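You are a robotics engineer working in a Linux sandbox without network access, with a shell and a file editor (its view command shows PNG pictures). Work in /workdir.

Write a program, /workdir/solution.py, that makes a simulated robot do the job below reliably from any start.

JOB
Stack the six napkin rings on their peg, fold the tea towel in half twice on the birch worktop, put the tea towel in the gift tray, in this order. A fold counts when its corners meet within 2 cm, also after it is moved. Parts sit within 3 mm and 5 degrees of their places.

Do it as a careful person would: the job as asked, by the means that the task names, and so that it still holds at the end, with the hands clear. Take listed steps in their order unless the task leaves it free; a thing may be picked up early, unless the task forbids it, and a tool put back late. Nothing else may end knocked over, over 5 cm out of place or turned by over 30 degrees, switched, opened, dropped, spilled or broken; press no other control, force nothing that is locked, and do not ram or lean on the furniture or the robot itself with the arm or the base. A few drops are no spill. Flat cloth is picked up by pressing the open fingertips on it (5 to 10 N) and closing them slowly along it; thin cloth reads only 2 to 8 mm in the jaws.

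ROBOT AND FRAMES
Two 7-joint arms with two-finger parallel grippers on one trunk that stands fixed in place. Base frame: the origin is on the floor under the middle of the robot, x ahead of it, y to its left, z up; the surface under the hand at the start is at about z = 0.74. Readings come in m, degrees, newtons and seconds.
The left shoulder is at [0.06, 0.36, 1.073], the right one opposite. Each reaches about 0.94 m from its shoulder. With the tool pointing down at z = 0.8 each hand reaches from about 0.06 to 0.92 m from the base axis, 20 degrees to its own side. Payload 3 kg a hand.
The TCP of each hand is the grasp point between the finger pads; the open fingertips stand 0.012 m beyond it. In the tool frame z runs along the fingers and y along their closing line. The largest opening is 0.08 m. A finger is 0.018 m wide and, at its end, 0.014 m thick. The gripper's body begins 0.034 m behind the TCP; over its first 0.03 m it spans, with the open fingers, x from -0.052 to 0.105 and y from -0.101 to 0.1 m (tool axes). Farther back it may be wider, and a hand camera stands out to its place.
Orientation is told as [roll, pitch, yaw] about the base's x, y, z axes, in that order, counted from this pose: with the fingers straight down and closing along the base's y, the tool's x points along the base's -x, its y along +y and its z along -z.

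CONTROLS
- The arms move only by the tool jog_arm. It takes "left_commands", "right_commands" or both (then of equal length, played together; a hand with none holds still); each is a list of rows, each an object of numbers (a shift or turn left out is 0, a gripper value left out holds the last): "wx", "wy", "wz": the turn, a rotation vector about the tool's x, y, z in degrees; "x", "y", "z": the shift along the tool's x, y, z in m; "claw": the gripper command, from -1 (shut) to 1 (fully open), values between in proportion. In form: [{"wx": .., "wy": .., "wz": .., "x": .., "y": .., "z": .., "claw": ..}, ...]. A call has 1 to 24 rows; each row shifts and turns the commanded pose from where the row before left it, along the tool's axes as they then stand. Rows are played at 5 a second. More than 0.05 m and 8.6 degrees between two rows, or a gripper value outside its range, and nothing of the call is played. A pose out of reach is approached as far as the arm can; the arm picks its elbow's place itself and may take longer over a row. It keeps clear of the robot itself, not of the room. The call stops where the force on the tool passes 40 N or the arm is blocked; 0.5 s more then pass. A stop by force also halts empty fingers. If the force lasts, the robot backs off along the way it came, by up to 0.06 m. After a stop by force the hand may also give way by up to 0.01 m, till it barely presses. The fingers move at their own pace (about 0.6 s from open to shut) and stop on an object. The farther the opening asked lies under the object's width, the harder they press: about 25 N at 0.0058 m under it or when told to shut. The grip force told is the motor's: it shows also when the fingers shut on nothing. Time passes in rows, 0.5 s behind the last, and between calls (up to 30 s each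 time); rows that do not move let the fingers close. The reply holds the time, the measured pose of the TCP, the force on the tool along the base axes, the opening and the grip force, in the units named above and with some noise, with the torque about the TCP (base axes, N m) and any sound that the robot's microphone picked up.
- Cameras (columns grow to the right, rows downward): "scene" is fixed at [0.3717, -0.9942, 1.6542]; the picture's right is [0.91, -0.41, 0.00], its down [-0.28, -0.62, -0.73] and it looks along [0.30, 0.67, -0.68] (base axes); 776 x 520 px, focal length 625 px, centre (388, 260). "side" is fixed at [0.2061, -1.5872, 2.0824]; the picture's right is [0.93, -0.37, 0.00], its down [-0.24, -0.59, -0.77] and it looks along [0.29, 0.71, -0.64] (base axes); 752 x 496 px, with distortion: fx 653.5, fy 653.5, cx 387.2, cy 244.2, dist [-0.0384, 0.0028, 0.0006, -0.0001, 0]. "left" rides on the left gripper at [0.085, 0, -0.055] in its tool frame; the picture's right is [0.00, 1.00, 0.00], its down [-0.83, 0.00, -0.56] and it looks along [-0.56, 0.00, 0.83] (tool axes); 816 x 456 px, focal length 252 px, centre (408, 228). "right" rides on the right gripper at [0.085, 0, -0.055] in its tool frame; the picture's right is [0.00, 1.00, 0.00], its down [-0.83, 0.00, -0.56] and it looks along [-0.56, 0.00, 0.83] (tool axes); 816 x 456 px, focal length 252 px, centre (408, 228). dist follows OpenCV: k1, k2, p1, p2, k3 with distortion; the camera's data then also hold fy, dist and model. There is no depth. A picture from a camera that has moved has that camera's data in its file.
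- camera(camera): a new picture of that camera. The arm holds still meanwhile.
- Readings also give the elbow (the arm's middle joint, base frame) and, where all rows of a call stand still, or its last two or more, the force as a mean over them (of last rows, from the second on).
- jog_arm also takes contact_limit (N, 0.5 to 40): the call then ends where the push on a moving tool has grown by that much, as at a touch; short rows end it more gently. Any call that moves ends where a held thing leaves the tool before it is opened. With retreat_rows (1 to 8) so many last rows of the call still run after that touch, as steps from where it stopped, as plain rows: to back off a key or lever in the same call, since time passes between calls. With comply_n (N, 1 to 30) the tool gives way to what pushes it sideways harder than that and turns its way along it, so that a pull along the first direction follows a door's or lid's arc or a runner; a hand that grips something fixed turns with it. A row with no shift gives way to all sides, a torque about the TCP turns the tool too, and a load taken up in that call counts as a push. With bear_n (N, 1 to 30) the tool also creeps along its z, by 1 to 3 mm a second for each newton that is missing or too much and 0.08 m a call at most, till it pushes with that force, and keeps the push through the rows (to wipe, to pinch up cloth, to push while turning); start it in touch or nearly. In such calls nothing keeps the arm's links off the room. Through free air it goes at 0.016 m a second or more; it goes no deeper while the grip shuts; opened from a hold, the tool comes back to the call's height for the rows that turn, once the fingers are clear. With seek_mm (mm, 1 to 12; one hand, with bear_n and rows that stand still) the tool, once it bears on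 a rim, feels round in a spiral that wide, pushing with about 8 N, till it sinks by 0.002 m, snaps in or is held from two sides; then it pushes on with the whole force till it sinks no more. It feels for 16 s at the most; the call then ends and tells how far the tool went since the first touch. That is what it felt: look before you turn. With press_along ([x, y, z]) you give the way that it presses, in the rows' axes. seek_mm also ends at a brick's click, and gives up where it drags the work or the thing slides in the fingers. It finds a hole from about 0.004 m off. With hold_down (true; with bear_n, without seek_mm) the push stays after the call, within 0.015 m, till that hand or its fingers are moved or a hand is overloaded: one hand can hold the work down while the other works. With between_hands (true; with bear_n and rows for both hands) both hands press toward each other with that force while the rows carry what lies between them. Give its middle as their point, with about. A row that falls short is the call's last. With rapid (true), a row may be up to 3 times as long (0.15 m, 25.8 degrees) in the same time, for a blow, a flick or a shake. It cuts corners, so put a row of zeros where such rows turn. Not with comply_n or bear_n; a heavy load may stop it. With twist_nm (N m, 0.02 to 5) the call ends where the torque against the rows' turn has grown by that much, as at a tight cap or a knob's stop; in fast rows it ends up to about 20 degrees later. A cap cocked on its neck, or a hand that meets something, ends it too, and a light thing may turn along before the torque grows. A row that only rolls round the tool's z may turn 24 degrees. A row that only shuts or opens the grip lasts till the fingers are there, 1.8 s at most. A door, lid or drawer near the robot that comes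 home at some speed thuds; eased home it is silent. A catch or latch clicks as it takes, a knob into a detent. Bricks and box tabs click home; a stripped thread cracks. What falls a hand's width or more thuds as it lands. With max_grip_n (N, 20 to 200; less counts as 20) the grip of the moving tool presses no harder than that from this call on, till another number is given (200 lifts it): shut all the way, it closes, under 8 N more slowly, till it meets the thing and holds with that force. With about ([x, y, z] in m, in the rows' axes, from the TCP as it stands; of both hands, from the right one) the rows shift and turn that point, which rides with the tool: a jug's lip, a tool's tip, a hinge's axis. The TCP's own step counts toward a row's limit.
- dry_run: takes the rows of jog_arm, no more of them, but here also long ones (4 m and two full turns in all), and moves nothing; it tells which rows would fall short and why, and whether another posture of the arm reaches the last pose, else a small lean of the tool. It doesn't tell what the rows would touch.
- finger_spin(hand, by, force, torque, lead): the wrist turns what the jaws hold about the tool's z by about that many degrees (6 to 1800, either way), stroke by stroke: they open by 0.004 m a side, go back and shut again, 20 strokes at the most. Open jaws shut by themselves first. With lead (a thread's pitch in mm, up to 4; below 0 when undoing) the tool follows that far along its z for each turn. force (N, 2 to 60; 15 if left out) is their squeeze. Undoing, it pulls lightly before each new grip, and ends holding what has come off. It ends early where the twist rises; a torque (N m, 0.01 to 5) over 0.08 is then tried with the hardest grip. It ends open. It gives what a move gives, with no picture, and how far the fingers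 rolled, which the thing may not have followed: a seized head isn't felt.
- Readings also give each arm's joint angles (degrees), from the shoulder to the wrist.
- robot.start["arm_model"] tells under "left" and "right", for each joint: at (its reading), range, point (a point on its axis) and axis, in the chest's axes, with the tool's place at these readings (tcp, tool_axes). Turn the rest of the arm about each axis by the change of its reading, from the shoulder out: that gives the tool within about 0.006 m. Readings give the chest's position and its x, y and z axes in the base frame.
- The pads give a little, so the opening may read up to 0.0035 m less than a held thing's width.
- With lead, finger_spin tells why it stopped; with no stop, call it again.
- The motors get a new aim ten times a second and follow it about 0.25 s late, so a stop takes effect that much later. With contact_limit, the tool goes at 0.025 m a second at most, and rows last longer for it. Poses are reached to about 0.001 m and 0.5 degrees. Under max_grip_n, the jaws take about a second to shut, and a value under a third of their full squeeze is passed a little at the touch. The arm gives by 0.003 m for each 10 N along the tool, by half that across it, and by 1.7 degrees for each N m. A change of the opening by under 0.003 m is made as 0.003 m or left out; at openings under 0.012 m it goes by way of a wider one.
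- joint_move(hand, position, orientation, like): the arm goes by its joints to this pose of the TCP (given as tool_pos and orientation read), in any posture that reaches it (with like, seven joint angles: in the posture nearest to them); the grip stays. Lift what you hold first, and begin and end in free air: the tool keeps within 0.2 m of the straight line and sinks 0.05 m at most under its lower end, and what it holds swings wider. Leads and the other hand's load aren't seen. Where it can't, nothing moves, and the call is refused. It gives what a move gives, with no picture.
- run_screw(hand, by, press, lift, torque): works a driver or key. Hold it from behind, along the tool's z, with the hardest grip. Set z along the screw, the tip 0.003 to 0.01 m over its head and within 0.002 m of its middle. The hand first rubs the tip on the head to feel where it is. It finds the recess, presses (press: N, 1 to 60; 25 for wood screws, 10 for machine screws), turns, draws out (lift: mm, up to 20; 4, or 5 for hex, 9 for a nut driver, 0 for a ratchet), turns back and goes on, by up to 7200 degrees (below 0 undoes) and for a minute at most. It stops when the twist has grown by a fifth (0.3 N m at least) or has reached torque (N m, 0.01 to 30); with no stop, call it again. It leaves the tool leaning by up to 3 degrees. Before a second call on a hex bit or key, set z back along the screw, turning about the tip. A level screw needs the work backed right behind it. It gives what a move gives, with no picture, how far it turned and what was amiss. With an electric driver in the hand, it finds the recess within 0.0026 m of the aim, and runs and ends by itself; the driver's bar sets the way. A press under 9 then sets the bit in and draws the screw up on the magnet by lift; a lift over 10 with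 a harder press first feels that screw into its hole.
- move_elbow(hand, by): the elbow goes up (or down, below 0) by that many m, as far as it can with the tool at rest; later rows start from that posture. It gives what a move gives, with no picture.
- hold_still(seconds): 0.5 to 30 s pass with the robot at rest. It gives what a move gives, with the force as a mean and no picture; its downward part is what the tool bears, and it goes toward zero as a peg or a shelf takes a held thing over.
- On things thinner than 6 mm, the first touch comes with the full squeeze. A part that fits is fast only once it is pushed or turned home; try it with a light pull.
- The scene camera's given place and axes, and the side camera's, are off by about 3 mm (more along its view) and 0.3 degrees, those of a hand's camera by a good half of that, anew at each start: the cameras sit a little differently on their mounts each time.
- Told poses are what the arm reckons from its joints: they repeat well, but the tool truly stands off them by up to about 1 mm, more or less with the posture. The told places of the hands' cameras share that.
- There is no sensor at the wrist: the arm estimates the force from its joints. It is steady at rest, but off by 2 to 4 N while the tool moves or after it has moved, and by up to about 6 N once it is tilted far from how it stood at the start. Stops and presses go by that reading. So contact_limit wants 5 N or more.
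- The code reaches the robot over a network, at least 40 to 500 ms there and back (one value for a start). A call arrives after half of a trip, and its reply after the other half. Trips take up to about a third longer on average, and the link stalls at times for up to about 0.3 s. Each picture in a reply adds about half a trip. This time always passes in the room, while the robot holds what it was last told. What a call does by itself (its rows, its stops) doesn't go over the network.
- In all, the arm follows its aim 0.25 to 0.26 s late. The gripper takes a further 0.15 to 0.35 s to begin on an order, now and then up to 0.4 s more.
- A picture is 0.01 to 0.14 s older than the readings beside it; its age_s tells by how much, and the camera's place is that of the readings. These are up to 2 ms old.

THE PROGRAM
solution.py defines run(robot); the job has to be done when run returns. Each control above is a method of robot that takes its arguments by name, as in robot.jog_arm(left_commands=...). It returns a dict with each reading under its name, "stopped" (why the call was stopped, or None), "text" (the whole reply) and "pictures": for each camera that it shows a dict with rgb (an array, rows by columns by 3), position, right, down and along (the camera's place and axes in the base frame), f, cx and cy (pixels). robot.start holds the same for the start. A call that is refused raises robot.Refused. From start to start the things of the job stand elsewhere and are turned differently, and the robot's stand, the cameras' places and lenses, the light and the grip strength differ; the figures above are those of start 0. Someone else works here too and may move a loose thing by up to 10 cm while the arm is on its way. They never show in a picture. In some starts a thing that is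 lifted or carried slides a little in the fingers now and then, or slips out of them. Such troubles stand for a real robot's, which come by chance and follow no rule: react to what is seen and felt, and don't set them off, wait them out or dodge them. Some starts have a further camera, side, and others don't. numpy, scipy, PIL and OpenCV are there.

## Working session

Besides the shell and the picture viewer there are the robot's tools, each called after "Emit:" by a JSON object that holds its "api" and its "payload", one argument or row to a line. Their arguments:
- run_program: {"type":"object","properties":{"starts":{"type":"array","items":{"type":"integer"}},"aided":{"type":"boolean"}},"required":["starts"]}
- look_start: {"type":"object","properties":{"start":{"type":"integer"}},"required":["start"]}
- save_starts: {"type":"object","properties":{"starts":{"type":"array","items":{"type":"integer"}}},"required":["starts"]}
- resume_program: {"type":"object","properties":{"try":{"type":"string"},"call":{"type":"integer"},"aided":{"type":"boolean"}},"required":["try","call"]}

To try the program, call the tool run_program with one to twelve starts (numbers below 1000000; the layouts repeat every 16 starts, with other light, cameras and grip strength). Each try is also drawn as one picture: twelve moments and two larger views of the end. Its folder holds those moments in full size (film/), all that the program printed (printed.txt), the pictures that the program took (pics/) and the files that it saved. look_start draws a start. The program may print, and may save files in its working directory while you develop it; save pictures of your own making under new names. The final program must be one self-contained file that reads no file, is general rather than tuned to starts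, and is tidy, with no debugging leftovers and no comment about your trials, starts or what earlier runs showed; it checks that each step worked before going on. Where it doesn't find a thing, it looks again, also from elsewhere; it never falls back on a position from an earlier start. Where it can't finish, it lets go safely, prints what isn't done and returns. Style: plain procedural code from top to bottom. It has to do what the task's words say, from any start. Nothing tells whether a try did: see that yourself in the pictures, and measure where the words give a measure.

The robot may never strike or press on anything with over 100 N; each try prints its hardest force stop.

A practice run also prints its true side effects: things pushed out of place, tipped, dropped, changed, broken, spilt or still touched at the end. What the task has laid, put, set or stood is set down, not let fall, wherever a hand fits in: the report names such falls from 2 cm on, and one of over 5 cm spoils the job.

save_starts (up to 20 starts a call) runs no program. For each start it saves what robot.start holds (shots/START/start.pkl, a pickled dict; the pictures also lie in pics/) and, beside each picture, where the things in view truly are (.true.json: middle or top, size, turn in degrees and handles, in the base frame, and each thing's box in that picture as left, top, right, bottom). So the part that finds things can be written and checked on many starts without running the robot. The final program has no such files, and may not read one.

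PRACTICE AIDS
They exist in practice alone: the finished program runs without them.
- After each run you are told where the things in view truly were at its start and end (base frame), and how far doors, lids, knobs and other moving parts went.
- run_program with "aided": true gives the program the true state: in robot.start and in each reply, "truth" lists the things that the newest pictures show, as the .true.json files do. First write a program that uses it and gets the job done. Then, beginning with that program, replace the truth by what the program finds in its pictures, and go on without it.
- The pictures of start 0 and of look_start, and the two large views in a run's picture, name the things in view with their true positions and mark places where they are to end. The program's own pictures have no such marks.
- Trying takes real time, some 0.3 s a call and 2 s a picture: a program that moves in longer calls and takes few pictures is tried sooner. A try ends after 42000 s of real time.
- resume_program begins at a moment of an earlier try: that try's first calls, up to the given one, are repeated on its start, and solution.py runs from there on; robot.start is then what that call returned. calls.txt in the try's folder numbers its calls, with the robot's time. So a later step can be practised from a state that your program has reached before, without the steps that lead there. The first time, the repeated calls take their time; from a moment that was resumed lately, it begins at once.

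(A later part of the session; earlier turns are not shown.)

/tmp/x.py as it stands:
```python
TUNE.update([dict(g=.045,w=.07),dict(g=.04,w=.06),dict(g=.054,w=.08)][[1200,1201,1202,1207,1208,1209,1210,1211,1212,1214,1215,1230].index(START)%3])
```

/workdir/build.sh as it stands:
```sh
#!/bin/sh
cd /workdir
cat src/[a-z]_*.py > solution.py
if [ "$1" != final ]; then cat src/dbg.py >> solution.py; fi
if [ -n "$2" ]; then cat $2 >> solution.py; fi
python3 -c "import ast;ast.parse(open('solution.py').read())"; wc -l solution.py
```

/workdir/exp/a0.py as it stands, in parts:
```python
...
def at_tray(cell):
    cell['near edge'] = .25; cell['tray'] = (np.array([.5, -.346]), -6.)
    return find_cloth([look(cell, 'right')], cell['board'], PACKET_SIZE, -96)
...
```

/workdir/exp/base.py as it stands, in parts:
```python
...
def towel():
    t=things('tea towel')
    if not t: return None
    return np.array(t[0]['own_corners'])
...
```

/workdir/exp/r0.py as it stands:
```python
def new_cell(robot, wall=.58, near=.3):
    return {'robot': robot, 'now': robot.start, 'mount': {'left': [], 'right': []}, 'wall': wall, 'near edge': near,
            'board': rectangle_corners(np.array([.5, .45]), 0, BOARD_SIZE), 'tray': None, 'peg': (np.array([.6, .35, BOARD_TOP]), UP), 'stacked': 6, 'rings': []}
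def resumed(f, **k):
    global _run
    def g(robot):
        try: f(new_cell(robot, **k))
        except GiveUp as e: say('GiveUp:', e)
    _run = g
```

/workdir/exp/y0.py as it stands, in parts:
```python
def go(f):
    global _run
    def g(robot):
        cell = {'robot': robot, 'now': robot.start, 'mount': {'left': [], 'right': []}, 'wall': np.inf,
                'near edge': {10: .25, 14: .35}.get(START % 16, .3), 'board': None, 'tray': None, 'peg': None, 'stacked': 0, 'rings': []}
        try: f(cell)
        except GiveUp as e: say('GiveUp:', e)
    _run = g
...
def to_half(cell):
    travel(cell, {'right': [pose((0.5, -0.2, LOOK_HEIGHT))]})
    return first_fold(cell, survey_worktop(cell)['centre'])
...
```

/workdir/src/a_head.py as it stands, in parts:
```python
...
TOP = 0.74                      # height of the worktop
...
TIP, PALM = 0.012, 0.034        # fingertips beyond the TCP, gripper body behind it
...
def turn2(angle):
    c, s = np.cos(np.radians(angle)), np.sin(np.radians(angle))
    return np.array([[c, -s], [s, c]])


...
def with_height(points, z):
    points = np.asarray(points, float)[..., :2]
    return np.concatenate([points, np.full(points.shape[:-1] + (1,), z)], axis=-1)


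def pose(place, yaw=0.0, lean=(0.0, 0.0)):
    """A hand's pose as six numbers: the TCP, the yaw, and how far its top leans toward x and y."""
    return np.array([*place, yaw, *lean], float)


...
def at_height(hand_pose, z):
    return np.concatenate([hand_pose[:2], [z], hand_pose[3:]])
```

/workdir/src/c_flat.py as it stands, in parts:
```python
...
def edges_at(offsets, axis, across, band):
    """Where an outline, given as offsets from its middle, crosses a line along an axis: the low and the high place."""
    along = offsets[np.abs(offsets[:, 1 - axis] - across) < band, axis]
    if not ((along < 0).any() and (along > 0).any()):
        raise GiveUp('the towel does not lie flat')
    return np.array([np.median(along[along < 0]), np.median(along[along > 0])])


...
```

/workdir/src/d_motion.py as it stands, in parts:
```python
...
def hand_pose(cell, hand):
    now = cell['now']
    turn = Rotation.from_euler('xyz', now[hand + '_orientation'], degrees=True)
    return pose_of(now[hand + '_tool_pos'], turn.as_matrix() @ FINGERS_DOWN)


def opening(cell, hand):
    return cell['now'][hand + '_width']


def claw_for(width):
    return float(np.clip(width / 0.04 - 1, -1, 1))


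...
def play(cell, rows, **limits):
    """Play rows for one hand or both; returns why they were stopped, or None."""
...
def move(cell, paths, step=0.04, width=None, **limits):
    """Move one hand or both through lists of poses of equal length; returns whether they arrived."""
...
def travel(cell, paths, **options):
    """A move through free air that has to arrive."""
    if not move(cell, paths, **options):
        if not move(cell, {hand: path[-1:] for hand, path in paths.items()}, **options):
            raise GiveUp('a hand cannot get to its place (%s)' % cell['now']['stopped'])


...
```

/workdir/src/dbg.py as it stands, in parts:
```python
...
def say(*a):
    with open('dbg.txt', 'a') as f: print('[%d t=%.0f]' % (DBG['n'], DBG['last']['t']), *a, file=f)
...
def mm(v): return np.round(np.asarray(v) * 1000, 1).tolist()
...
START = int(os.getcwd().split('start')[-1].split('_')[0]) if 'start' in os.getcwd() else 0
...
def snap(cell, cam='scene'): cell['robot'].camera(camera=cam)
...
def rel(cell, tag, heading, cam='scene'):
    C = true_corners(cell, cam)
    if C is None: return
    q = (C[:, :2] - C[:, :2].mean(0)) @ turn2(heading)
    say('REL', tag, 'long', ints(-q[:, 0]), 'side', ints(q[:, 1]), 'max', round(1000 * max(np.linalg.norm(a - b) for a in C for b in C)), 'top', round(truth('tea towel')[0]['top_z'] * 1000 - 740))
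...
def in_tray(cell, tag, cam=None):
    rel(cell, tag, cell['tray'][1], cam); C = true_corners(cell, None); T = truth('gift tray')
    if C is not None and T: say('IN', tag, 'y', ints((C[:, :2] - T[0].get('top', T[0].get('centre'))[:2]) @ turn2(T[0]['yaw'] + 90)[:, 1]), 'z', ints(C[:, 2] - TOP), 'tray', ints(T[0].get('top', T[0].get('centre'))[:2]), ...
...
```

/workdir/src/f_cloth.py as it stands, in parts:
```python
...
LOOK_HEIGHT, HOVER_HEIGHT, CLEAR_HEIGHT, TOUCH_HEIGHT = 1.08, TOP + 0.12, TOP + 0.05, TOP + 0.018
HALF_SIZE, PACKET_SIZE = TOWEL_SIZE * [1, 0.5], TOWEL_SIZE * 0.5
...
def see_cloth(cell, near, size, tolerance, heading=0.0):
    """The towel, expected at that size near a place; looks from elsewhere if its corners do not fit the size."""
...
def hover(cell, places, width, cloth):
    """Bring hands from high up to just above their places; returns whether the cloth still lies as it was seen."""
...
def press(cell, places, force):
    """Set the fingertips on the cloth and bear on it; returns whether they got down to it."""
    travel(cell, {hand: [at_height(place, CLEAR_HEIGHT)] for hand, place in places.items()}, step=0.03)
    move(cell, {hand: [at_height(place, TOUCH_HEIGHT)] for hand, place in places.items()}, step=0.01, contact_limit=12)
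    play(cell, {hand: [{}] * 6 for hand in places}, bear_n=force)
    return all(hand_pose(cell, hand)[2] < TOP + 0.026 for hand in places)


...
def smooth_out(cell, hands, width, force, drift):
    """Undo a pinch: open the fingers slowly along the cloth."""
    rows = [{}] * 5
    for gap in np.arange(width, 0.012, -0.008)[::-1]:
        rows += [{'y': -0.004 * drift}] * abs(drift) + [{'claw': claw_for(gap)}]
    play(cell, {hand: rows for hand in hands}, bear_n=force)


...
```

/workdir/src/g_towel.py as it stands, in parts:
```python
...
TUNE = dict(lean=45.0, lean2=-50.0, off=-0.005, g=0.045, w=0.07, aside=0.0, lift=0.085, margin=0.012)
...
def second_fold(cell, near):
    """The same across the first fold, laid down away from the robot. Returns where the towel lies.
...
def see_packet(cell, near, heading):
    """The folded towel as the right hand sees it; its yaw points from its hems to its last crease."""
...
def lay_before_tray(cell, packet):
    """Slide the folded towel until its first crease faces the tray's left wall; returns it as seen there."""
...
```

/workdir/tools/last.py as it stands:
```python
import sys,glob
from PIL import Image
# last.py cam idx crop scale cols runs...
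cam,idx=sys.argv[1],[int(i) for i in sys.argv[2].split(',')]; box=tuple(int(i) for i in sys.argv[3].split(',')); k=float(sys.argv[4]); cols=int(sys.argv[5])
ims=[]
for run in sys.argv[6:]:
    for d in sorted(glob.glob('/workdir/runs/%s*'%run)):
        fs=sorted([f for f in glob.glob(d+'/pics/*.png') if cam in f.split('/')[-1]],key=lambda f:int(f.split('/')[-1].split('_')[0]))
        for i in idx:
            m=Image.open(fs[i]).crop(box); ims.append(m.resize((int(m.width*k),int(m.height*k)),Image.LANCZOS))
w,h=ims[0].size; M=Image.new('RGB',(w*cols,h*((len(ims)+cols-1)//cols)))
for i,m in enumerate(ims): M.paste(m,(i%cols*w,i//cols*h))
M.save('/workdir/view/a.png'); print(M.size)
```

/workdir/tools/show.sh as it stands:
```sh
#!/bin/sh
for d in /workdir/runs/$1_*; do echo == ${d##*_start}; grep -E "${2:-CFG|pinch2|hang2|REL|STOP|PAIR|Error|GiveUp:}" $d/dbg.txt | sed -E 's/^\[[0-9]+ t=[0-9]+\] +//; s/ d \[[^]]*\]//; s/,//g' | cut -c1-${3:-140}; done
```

View /workdir/view/a.png

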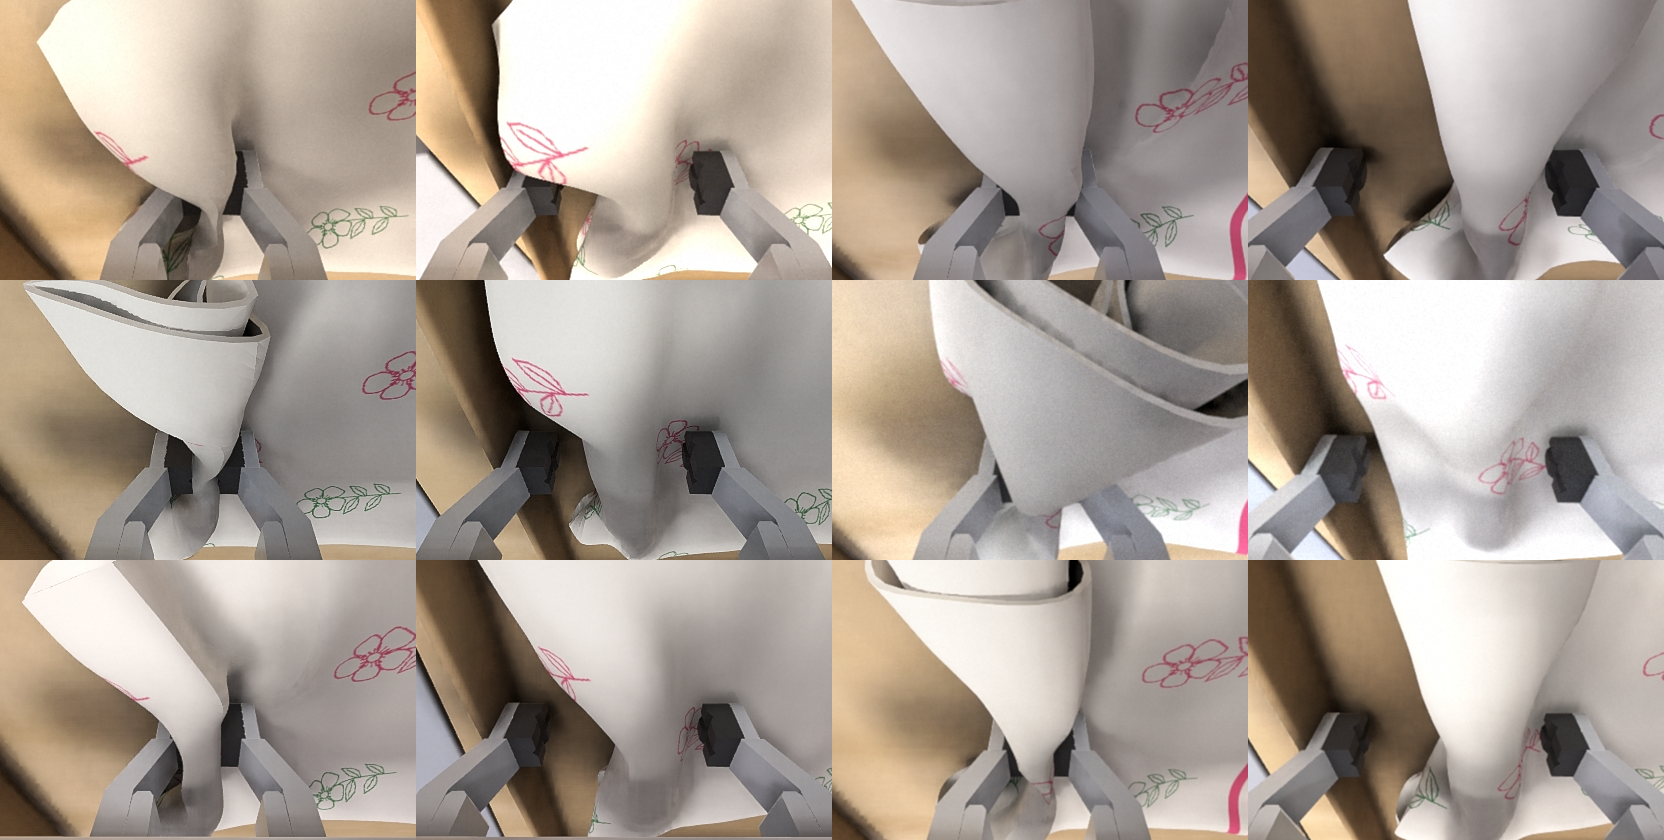

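```bash
cd /workdir; cat > exp/p0.py <<'E'
def local(packet): return (packet['outline'] - packet['centre']) @ turn2(packet['yaw'])
def probe(cell, packet, g, aside, force, drift, w=.08, lift=.05, gaps=(.026, .02, .016, .012, 0.0)):
    say('CFG', g, aside, force, drift, w); yaw = packet['yaw']; Q = turn2(yaw)
    crease, hems = edges_at(local(packet), 1, aside, .03)
    place = {'right': pose(with_height(packet['centre'] + Q @ [aside, crease + g], TOP), yaw)}
    hover(cell, place, w, packet); press(cell, place, force); now = w; out = []
    for stop in gaps:
        rows = []
        while now > stop + 1e-4:
            d = min(.006, now - stop) if stop else now; now -= d
            rows += [{'y': min(d, .006) / 2 * drift}] * abs(drift) + [{'claw': claw_for(now)}]
        for _ in range(2):
            if not play(cell, {'right': rows + [{}, {}]}, bear_n=force): break
            rows = [{'claw': claw_for(now)}]
        out.append((mm(opening(cell, 'right')), cell['now']['right_grip_force'], mm(hand_pose(cell, 'right')[2] - TOP - TIP)))
        if stop in (gaps[0], gaps[2], gaps[-1]): snap(cell, 'right')
    say('W', out); rel(cell, 'gripped', yaw, None)
    p = hand_pose(cell, 'right'); move(cell, {'right': [at_height(p, p[2] + lift)]}, step=.01); say('W up', mm(opening(cell, 'right'))); rel(cell, 'up', yaw, 'right')
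    move(cell, {'right': [at_height(p, p[2] + .004)]}, step=.01)
    smooth_out(cell, ['right'], w, 6, drift)
    packet = see_packet(cell, packet['centre'], yaw); rel(cell, 'end', yaw, None)
    return packet
E
cat exp/y0.py exp/r0.py exp/a0.py exp/p0.py - > /tmp/x.py <<'E'
def f(cell):
    packet = at_tray(cell); rel(cell, 'start', packet['yaw'], None)
    packet = probe(cell, packet, .09, -.05, 10, 1)
    packet = probe(cell, packet, .09, -.05, 22, 1)
resumed(f)
E
./build.sh dbg /tmp/x.py
```

```text
1650 solution.py
```

Emit:
{"api": "resume_program", "payload": {
  "try": "041_start970",
  "call": 98,
  "aided": true
}}

```text
start 970: the program ran to its end; ended at 291 s after 46 calls; force stops 0; side effects: none; picture: runs/050_start970/film.png
truly, at the start (base frame, m): napkin ring middle [0.302, 0.423, 0.758], turned 164.0 degrees; napkin ring middle [0.28, 0.53, 0.754], turned 173.0 degrees; napkin ring middle [0.397, 0.393, 0.758], turned -40.0 degrees; napkin ring middle [0.404, 0.497, 0.758], turned -60.0 degrees; napkin ring middle [0.469, 0.359, 0.754], turned -175.0 degrees; napkin ring middle [0.483, 0.531, 0.758], turned 170.0 degrees; tea towel middle [0.664, 0.173, 0.741], its own corners [[0.82, 0.418, 0.741], [0.485, 0.395, 0.752], [0.512, -0.063, 0.741], [0.845, -0.042, 0.747]], 100% lying open; birch worktop top [0.648, 0.09, 0.74], turned -90.0 degrees; gift tray top [0.5, -0.345, 0.744], turned -96.0 degrees; wooden peg middle [0.57, 0.455, 0.818], turned -90.0 degrees; ring board middle [0.453, 0.455, 0.744], turned -90.0 degrees; card leaflet middle [0.942, 0.09, 0.873], turned -90.0 degrees
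truly, at the end (base frame, m): napkin ring middle [0.302, 0.423, 0.758], turned 164.0 degrees; napkin ring middle [0.28, 0.53, 0.754], turned 173.0 degrees; napkin ring middle [0.397, 0.393, 0.758], turned -40.0 degrees; napkin ring middle [0.404, 0.497, 0.758], turned -60.0 degrees; napkin ring middle [0.469, 0.359, 0.754], turned -174.0 degrees; napkin ring middle [0.483, 0.531, 0.758], turned 170.0 degrees; tea towel middle [0.559, -0.052, 0.749], its own corners [[0.667, 0.026, 0.741], [0.651, 0.022, 0.746], [0.654, 0.032, 0.744], [0.668, 0.031, 0.743]], 26% lying open; birch worktop top [0.648, 0.09, 0.74], turned -90.0 degrees; gift tray top [0.5, -0.345, 0.744], turned -96.0 degrees; wooden peg middle [0.57, 0.455, 0.818], turned -90.0 degrees; ring board middle [0.453, 0.455, 0.744], turned -90.0 degrees
```

```bash
cd /workdir; tools/show.sh 050 "CFG|REL|W |STOP" 160; python3 tools/last.py right -12,-11,-10,-9,-8,-6,-5,-4,-3,-2,-1 200,60,616,430 0.9 4 050; ls runs/050*/pics/*.png | wc -l
```

```text
== 970
CFG {'lean': 45.0 'lean2': -50.0 'off': -0.005 'g': 0.045 'w': 0.07 'aside': 0.0 'lift': 0.085 'margin': 0.012}
REL start long [-2 -6 3 6] side [3 -4 0 2] max 14 top 32
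CFG 0.09 -0.05 10 1 0.08
W [(25.2 1.8 4.7) (19.2 2.1 5.0) (16.8 4.5 4.7) (13.5 3.9 4.9) (5.1 20.6 5.1)]
REL gripped long [-3 -5 3 6] side [5 -9 1 2] max 16 top 43
W up 4.8
REL up long [-5 -2 4 3] side [12 -16 -6 10] max 29 top 79
W 4.8
REL in long [-8 11 2 -5] side [-3 -5 2 5] max 20 top 45
REL smoothed long [-8 12 2 -6] side [-3 -3 3 4] max 21 top 33
REL end long [-4 -2 3 4] side [7 -12 -1 6] max 20 top 33
CFG 0.09 -0.05 22 1 0.08
STOP jog_arm {'bear_n': 22} stopped in row 4 (right hand): the held thing left the tool; the commanded pose is now the measured one [0.5498 0.2995 1.0796] [-1.4
W [(24.6 0.4 3.4) (18.6 2.3 3.4) (15.3 0.0 3.2) (11.7 3.9 3.2) (8.7 18.1 3.6)]
REL gripped long [-4 -3 3 4] side [9 -14 -1 6] max 24 top 37
W up 7.2
REL up long [1 -8 1 6] side [10 -12 -4 7] max 26 top 68
W 7.2
REL in long [-8 13 3 -9] side [-1 -6 2 5] max 25 top 40
REL smoothed long [-7 8 6 -8] side [-1 -7 4 4] max 20 top 32
REL end long [-1 -6 4 4] side [7 -9 -6 8] max 19 top 32
(1496, 999)
18
```

View /workdir/view/a.png

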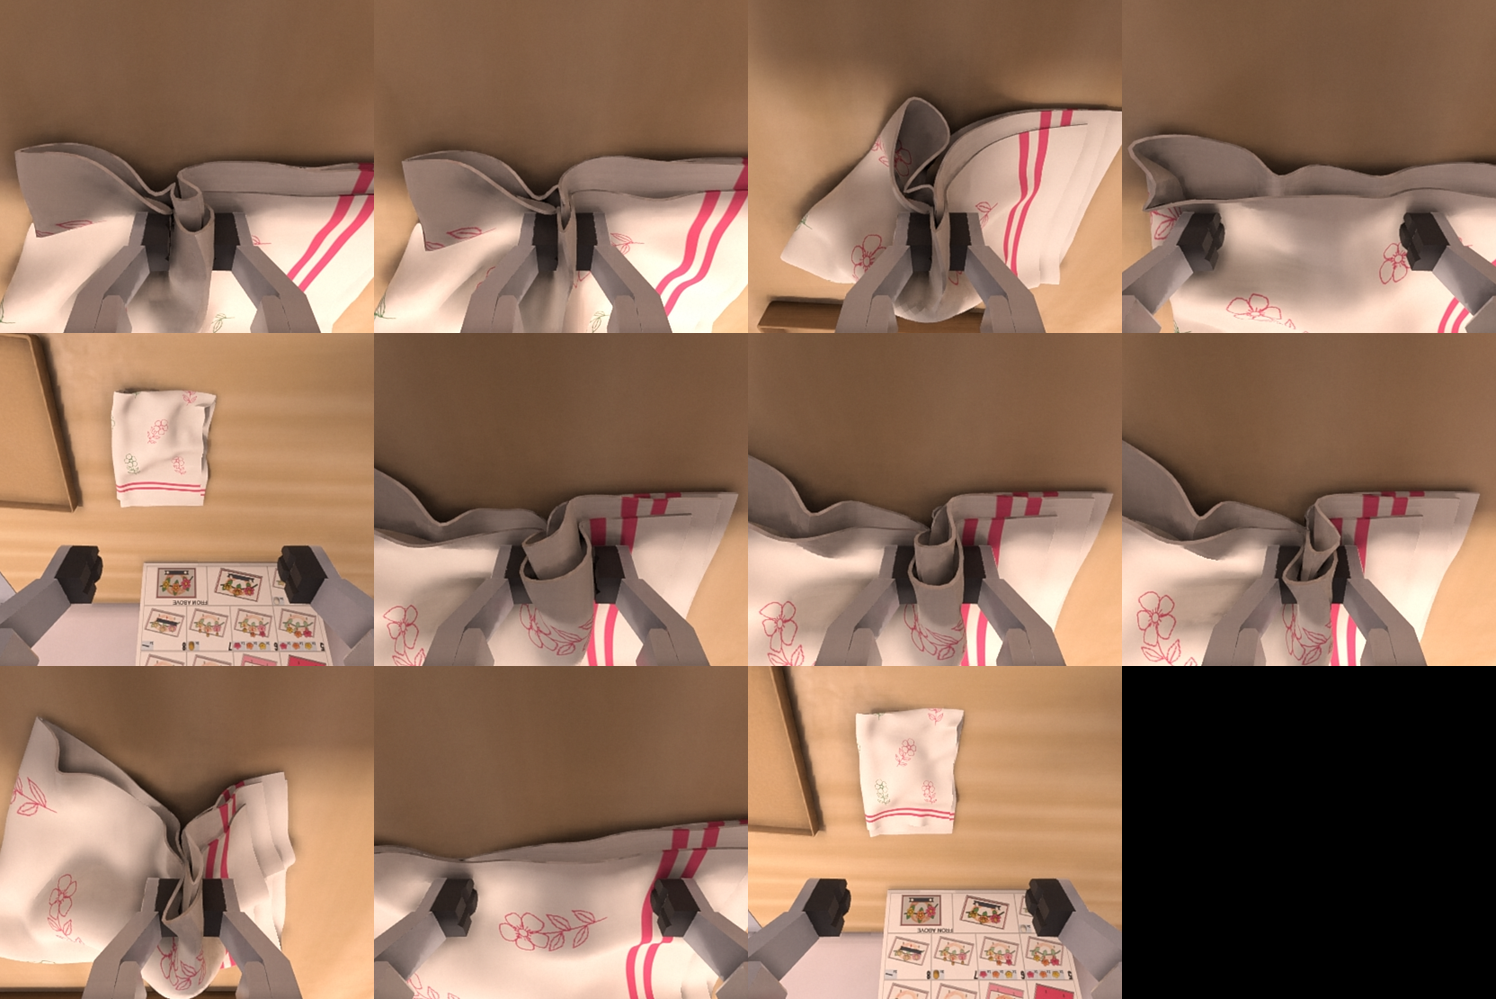

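```bash
cd /workdir; cat > exp/p1.py <<'E'
def local(packet): return (packet['outline'] - packet['centre']) @ turn2(packet['yaw'])
def crease_spots(towel):
    far, close = towel['corners'][2:]
    frame = turn2(np.degrees(np.arctan2(*(far - close)[::-1])))
    middle = (far + close) / 2 - frame[:, 1] * HALF_SIZE[1] / 2
    offsets = (towel['outline'] - middle) @ frame
    right, left = edges_at(offsets, 1, 0.0, 0.03) + [TUNE.get('hr', .022), -0.03]
    return [middle + frame @ [edges_at(offsets, 0, side, 0.012).mean() + off, side] for side, off in ((left, TUNE['off']), (right, TUNE['offr']))]
def close_to(cell, end, force, drift):
    for _ in range(4):
        now = opening(cell, 'right'); rows = []
        while now > max(end, .007) + .0029:
            d = min(.006, now - max(end, .007)); now -= d
            rows += [{'y': d / 2 * drift}] * abs(drift) + [{'claw': claw_for(now)}]
        if not play(cell, {'right': rows + [{'claw': claw_for(end)}, {}]}, bear_n=force): break
def stretch(cell, start, w, force, drift):
    rows = [{}] * 5
    for gap in np.arange(w, start + .002, -0.008)[::-1]: rows += [{'y': -0.004 * drift}] * abs(drift) + [{'claw': claw_for(gap)}]
    play(cell, {'right': rows}, bear_n=force)
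def side_transfer(cell, near, g, aside, force, end, step, lift=.085, w=.08):
    say('CFG', g, aside, force, end, step)
    packet = see_cloth(cell, near, PACKET_SIZE, 0.04)
    travel(cell, {'left': [pose((0.55, 0.3, LOOK_HEIGHT))]})
    packet = lay_before_tray(cell, packet); Q = turn2(packet['yaw'])
    crease, hems = edges_at(local(packet), 1, aside, .03)
    place = {'right': pose(with_height(packet['centre'] + Q @ [aside, crease + g], TOP), packet['yaw'])}
    hover(cell, place, w, packet); press(cell, place, force); close_to(cell, end, force, 1)
    say('W', mm(opening(cell, 'right'))); centre, yaw = cell['tray']; rel(cell, 'gripped', yaw, 'right')
    p = hand_pose(cell, 'right'); across = (p[:2] - centre) @ turn2(yaw)[:, 0]; last = -.121 + .003 + (g - w / 2) + .005
    last = max(last, -.121 + .03)
    at = lambda along, height: pose(with_height(centre + turn2(yaw) @ [across, along], TOP + height), yaw)
    move(cell, {'right': [at_height(p, TOP + .06), at(.15, lift), at(last + .03, lift), at(max(last - .012, -.094), .05), at(last, .028)]}, step=step)
    say('W', mm(opening(cell, 'right'))); in_tray(cell, 'in', 'right')
    stretch(cell, .008, .08, 8, -1); in_tray(cell, 'smoothed', 'right')
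    p = hand_pose(cell, 'right'); q = p - pose((*(.005 * turn2(yaw)[:, 1]), 0))
    move(cell, {'right': [at_height(p, TOP + .05)]}, step=.01); move(cell, {'right': [at_height(q, TOP + .05)]}, width=.06); move(cell, {'right': [at_height(q, TOP + .026)]}, step=.01)
    stretch(cell, .056, .08, 8, -1)
    see_packet(cell, centre, yaw); in_tray(cell, 'end')
E
cat exp/y0.py exp/p1.py - > /tmp/x.py <<'E'
K = (START - 1242) // 16
PB = [[1,1,0,1,1,1,0,0,0,1,0][(j - K) % 11] if K < 11 else 0 for j in range(11)]
TUNE.update(offr=(-.001, .003)[PB[0]], lean2=(-50., 0.)[PB[0]], hr=(.022, .03)[PB[6]])
def f(cell):
    near = second_fold(cell, to_half(cell))
    side_transfer(cell, near, (.058, .075)[PB[1]], (0, -.02)[PB[2]], (10, 18)[PB[3]], (0, .012)[PB[4]], (.01, .025)[PB[5]])
go(f)
E
./build.sh dbg /tmp/x.py; python3 -c "print([1242+16*k for k in range(12)])"
```

```text
1581 solution.py
[1242, 1258, 1274, 1290, 1306, 1322, 1338, 1354, 1370, 1386, 1402, 1418]
```

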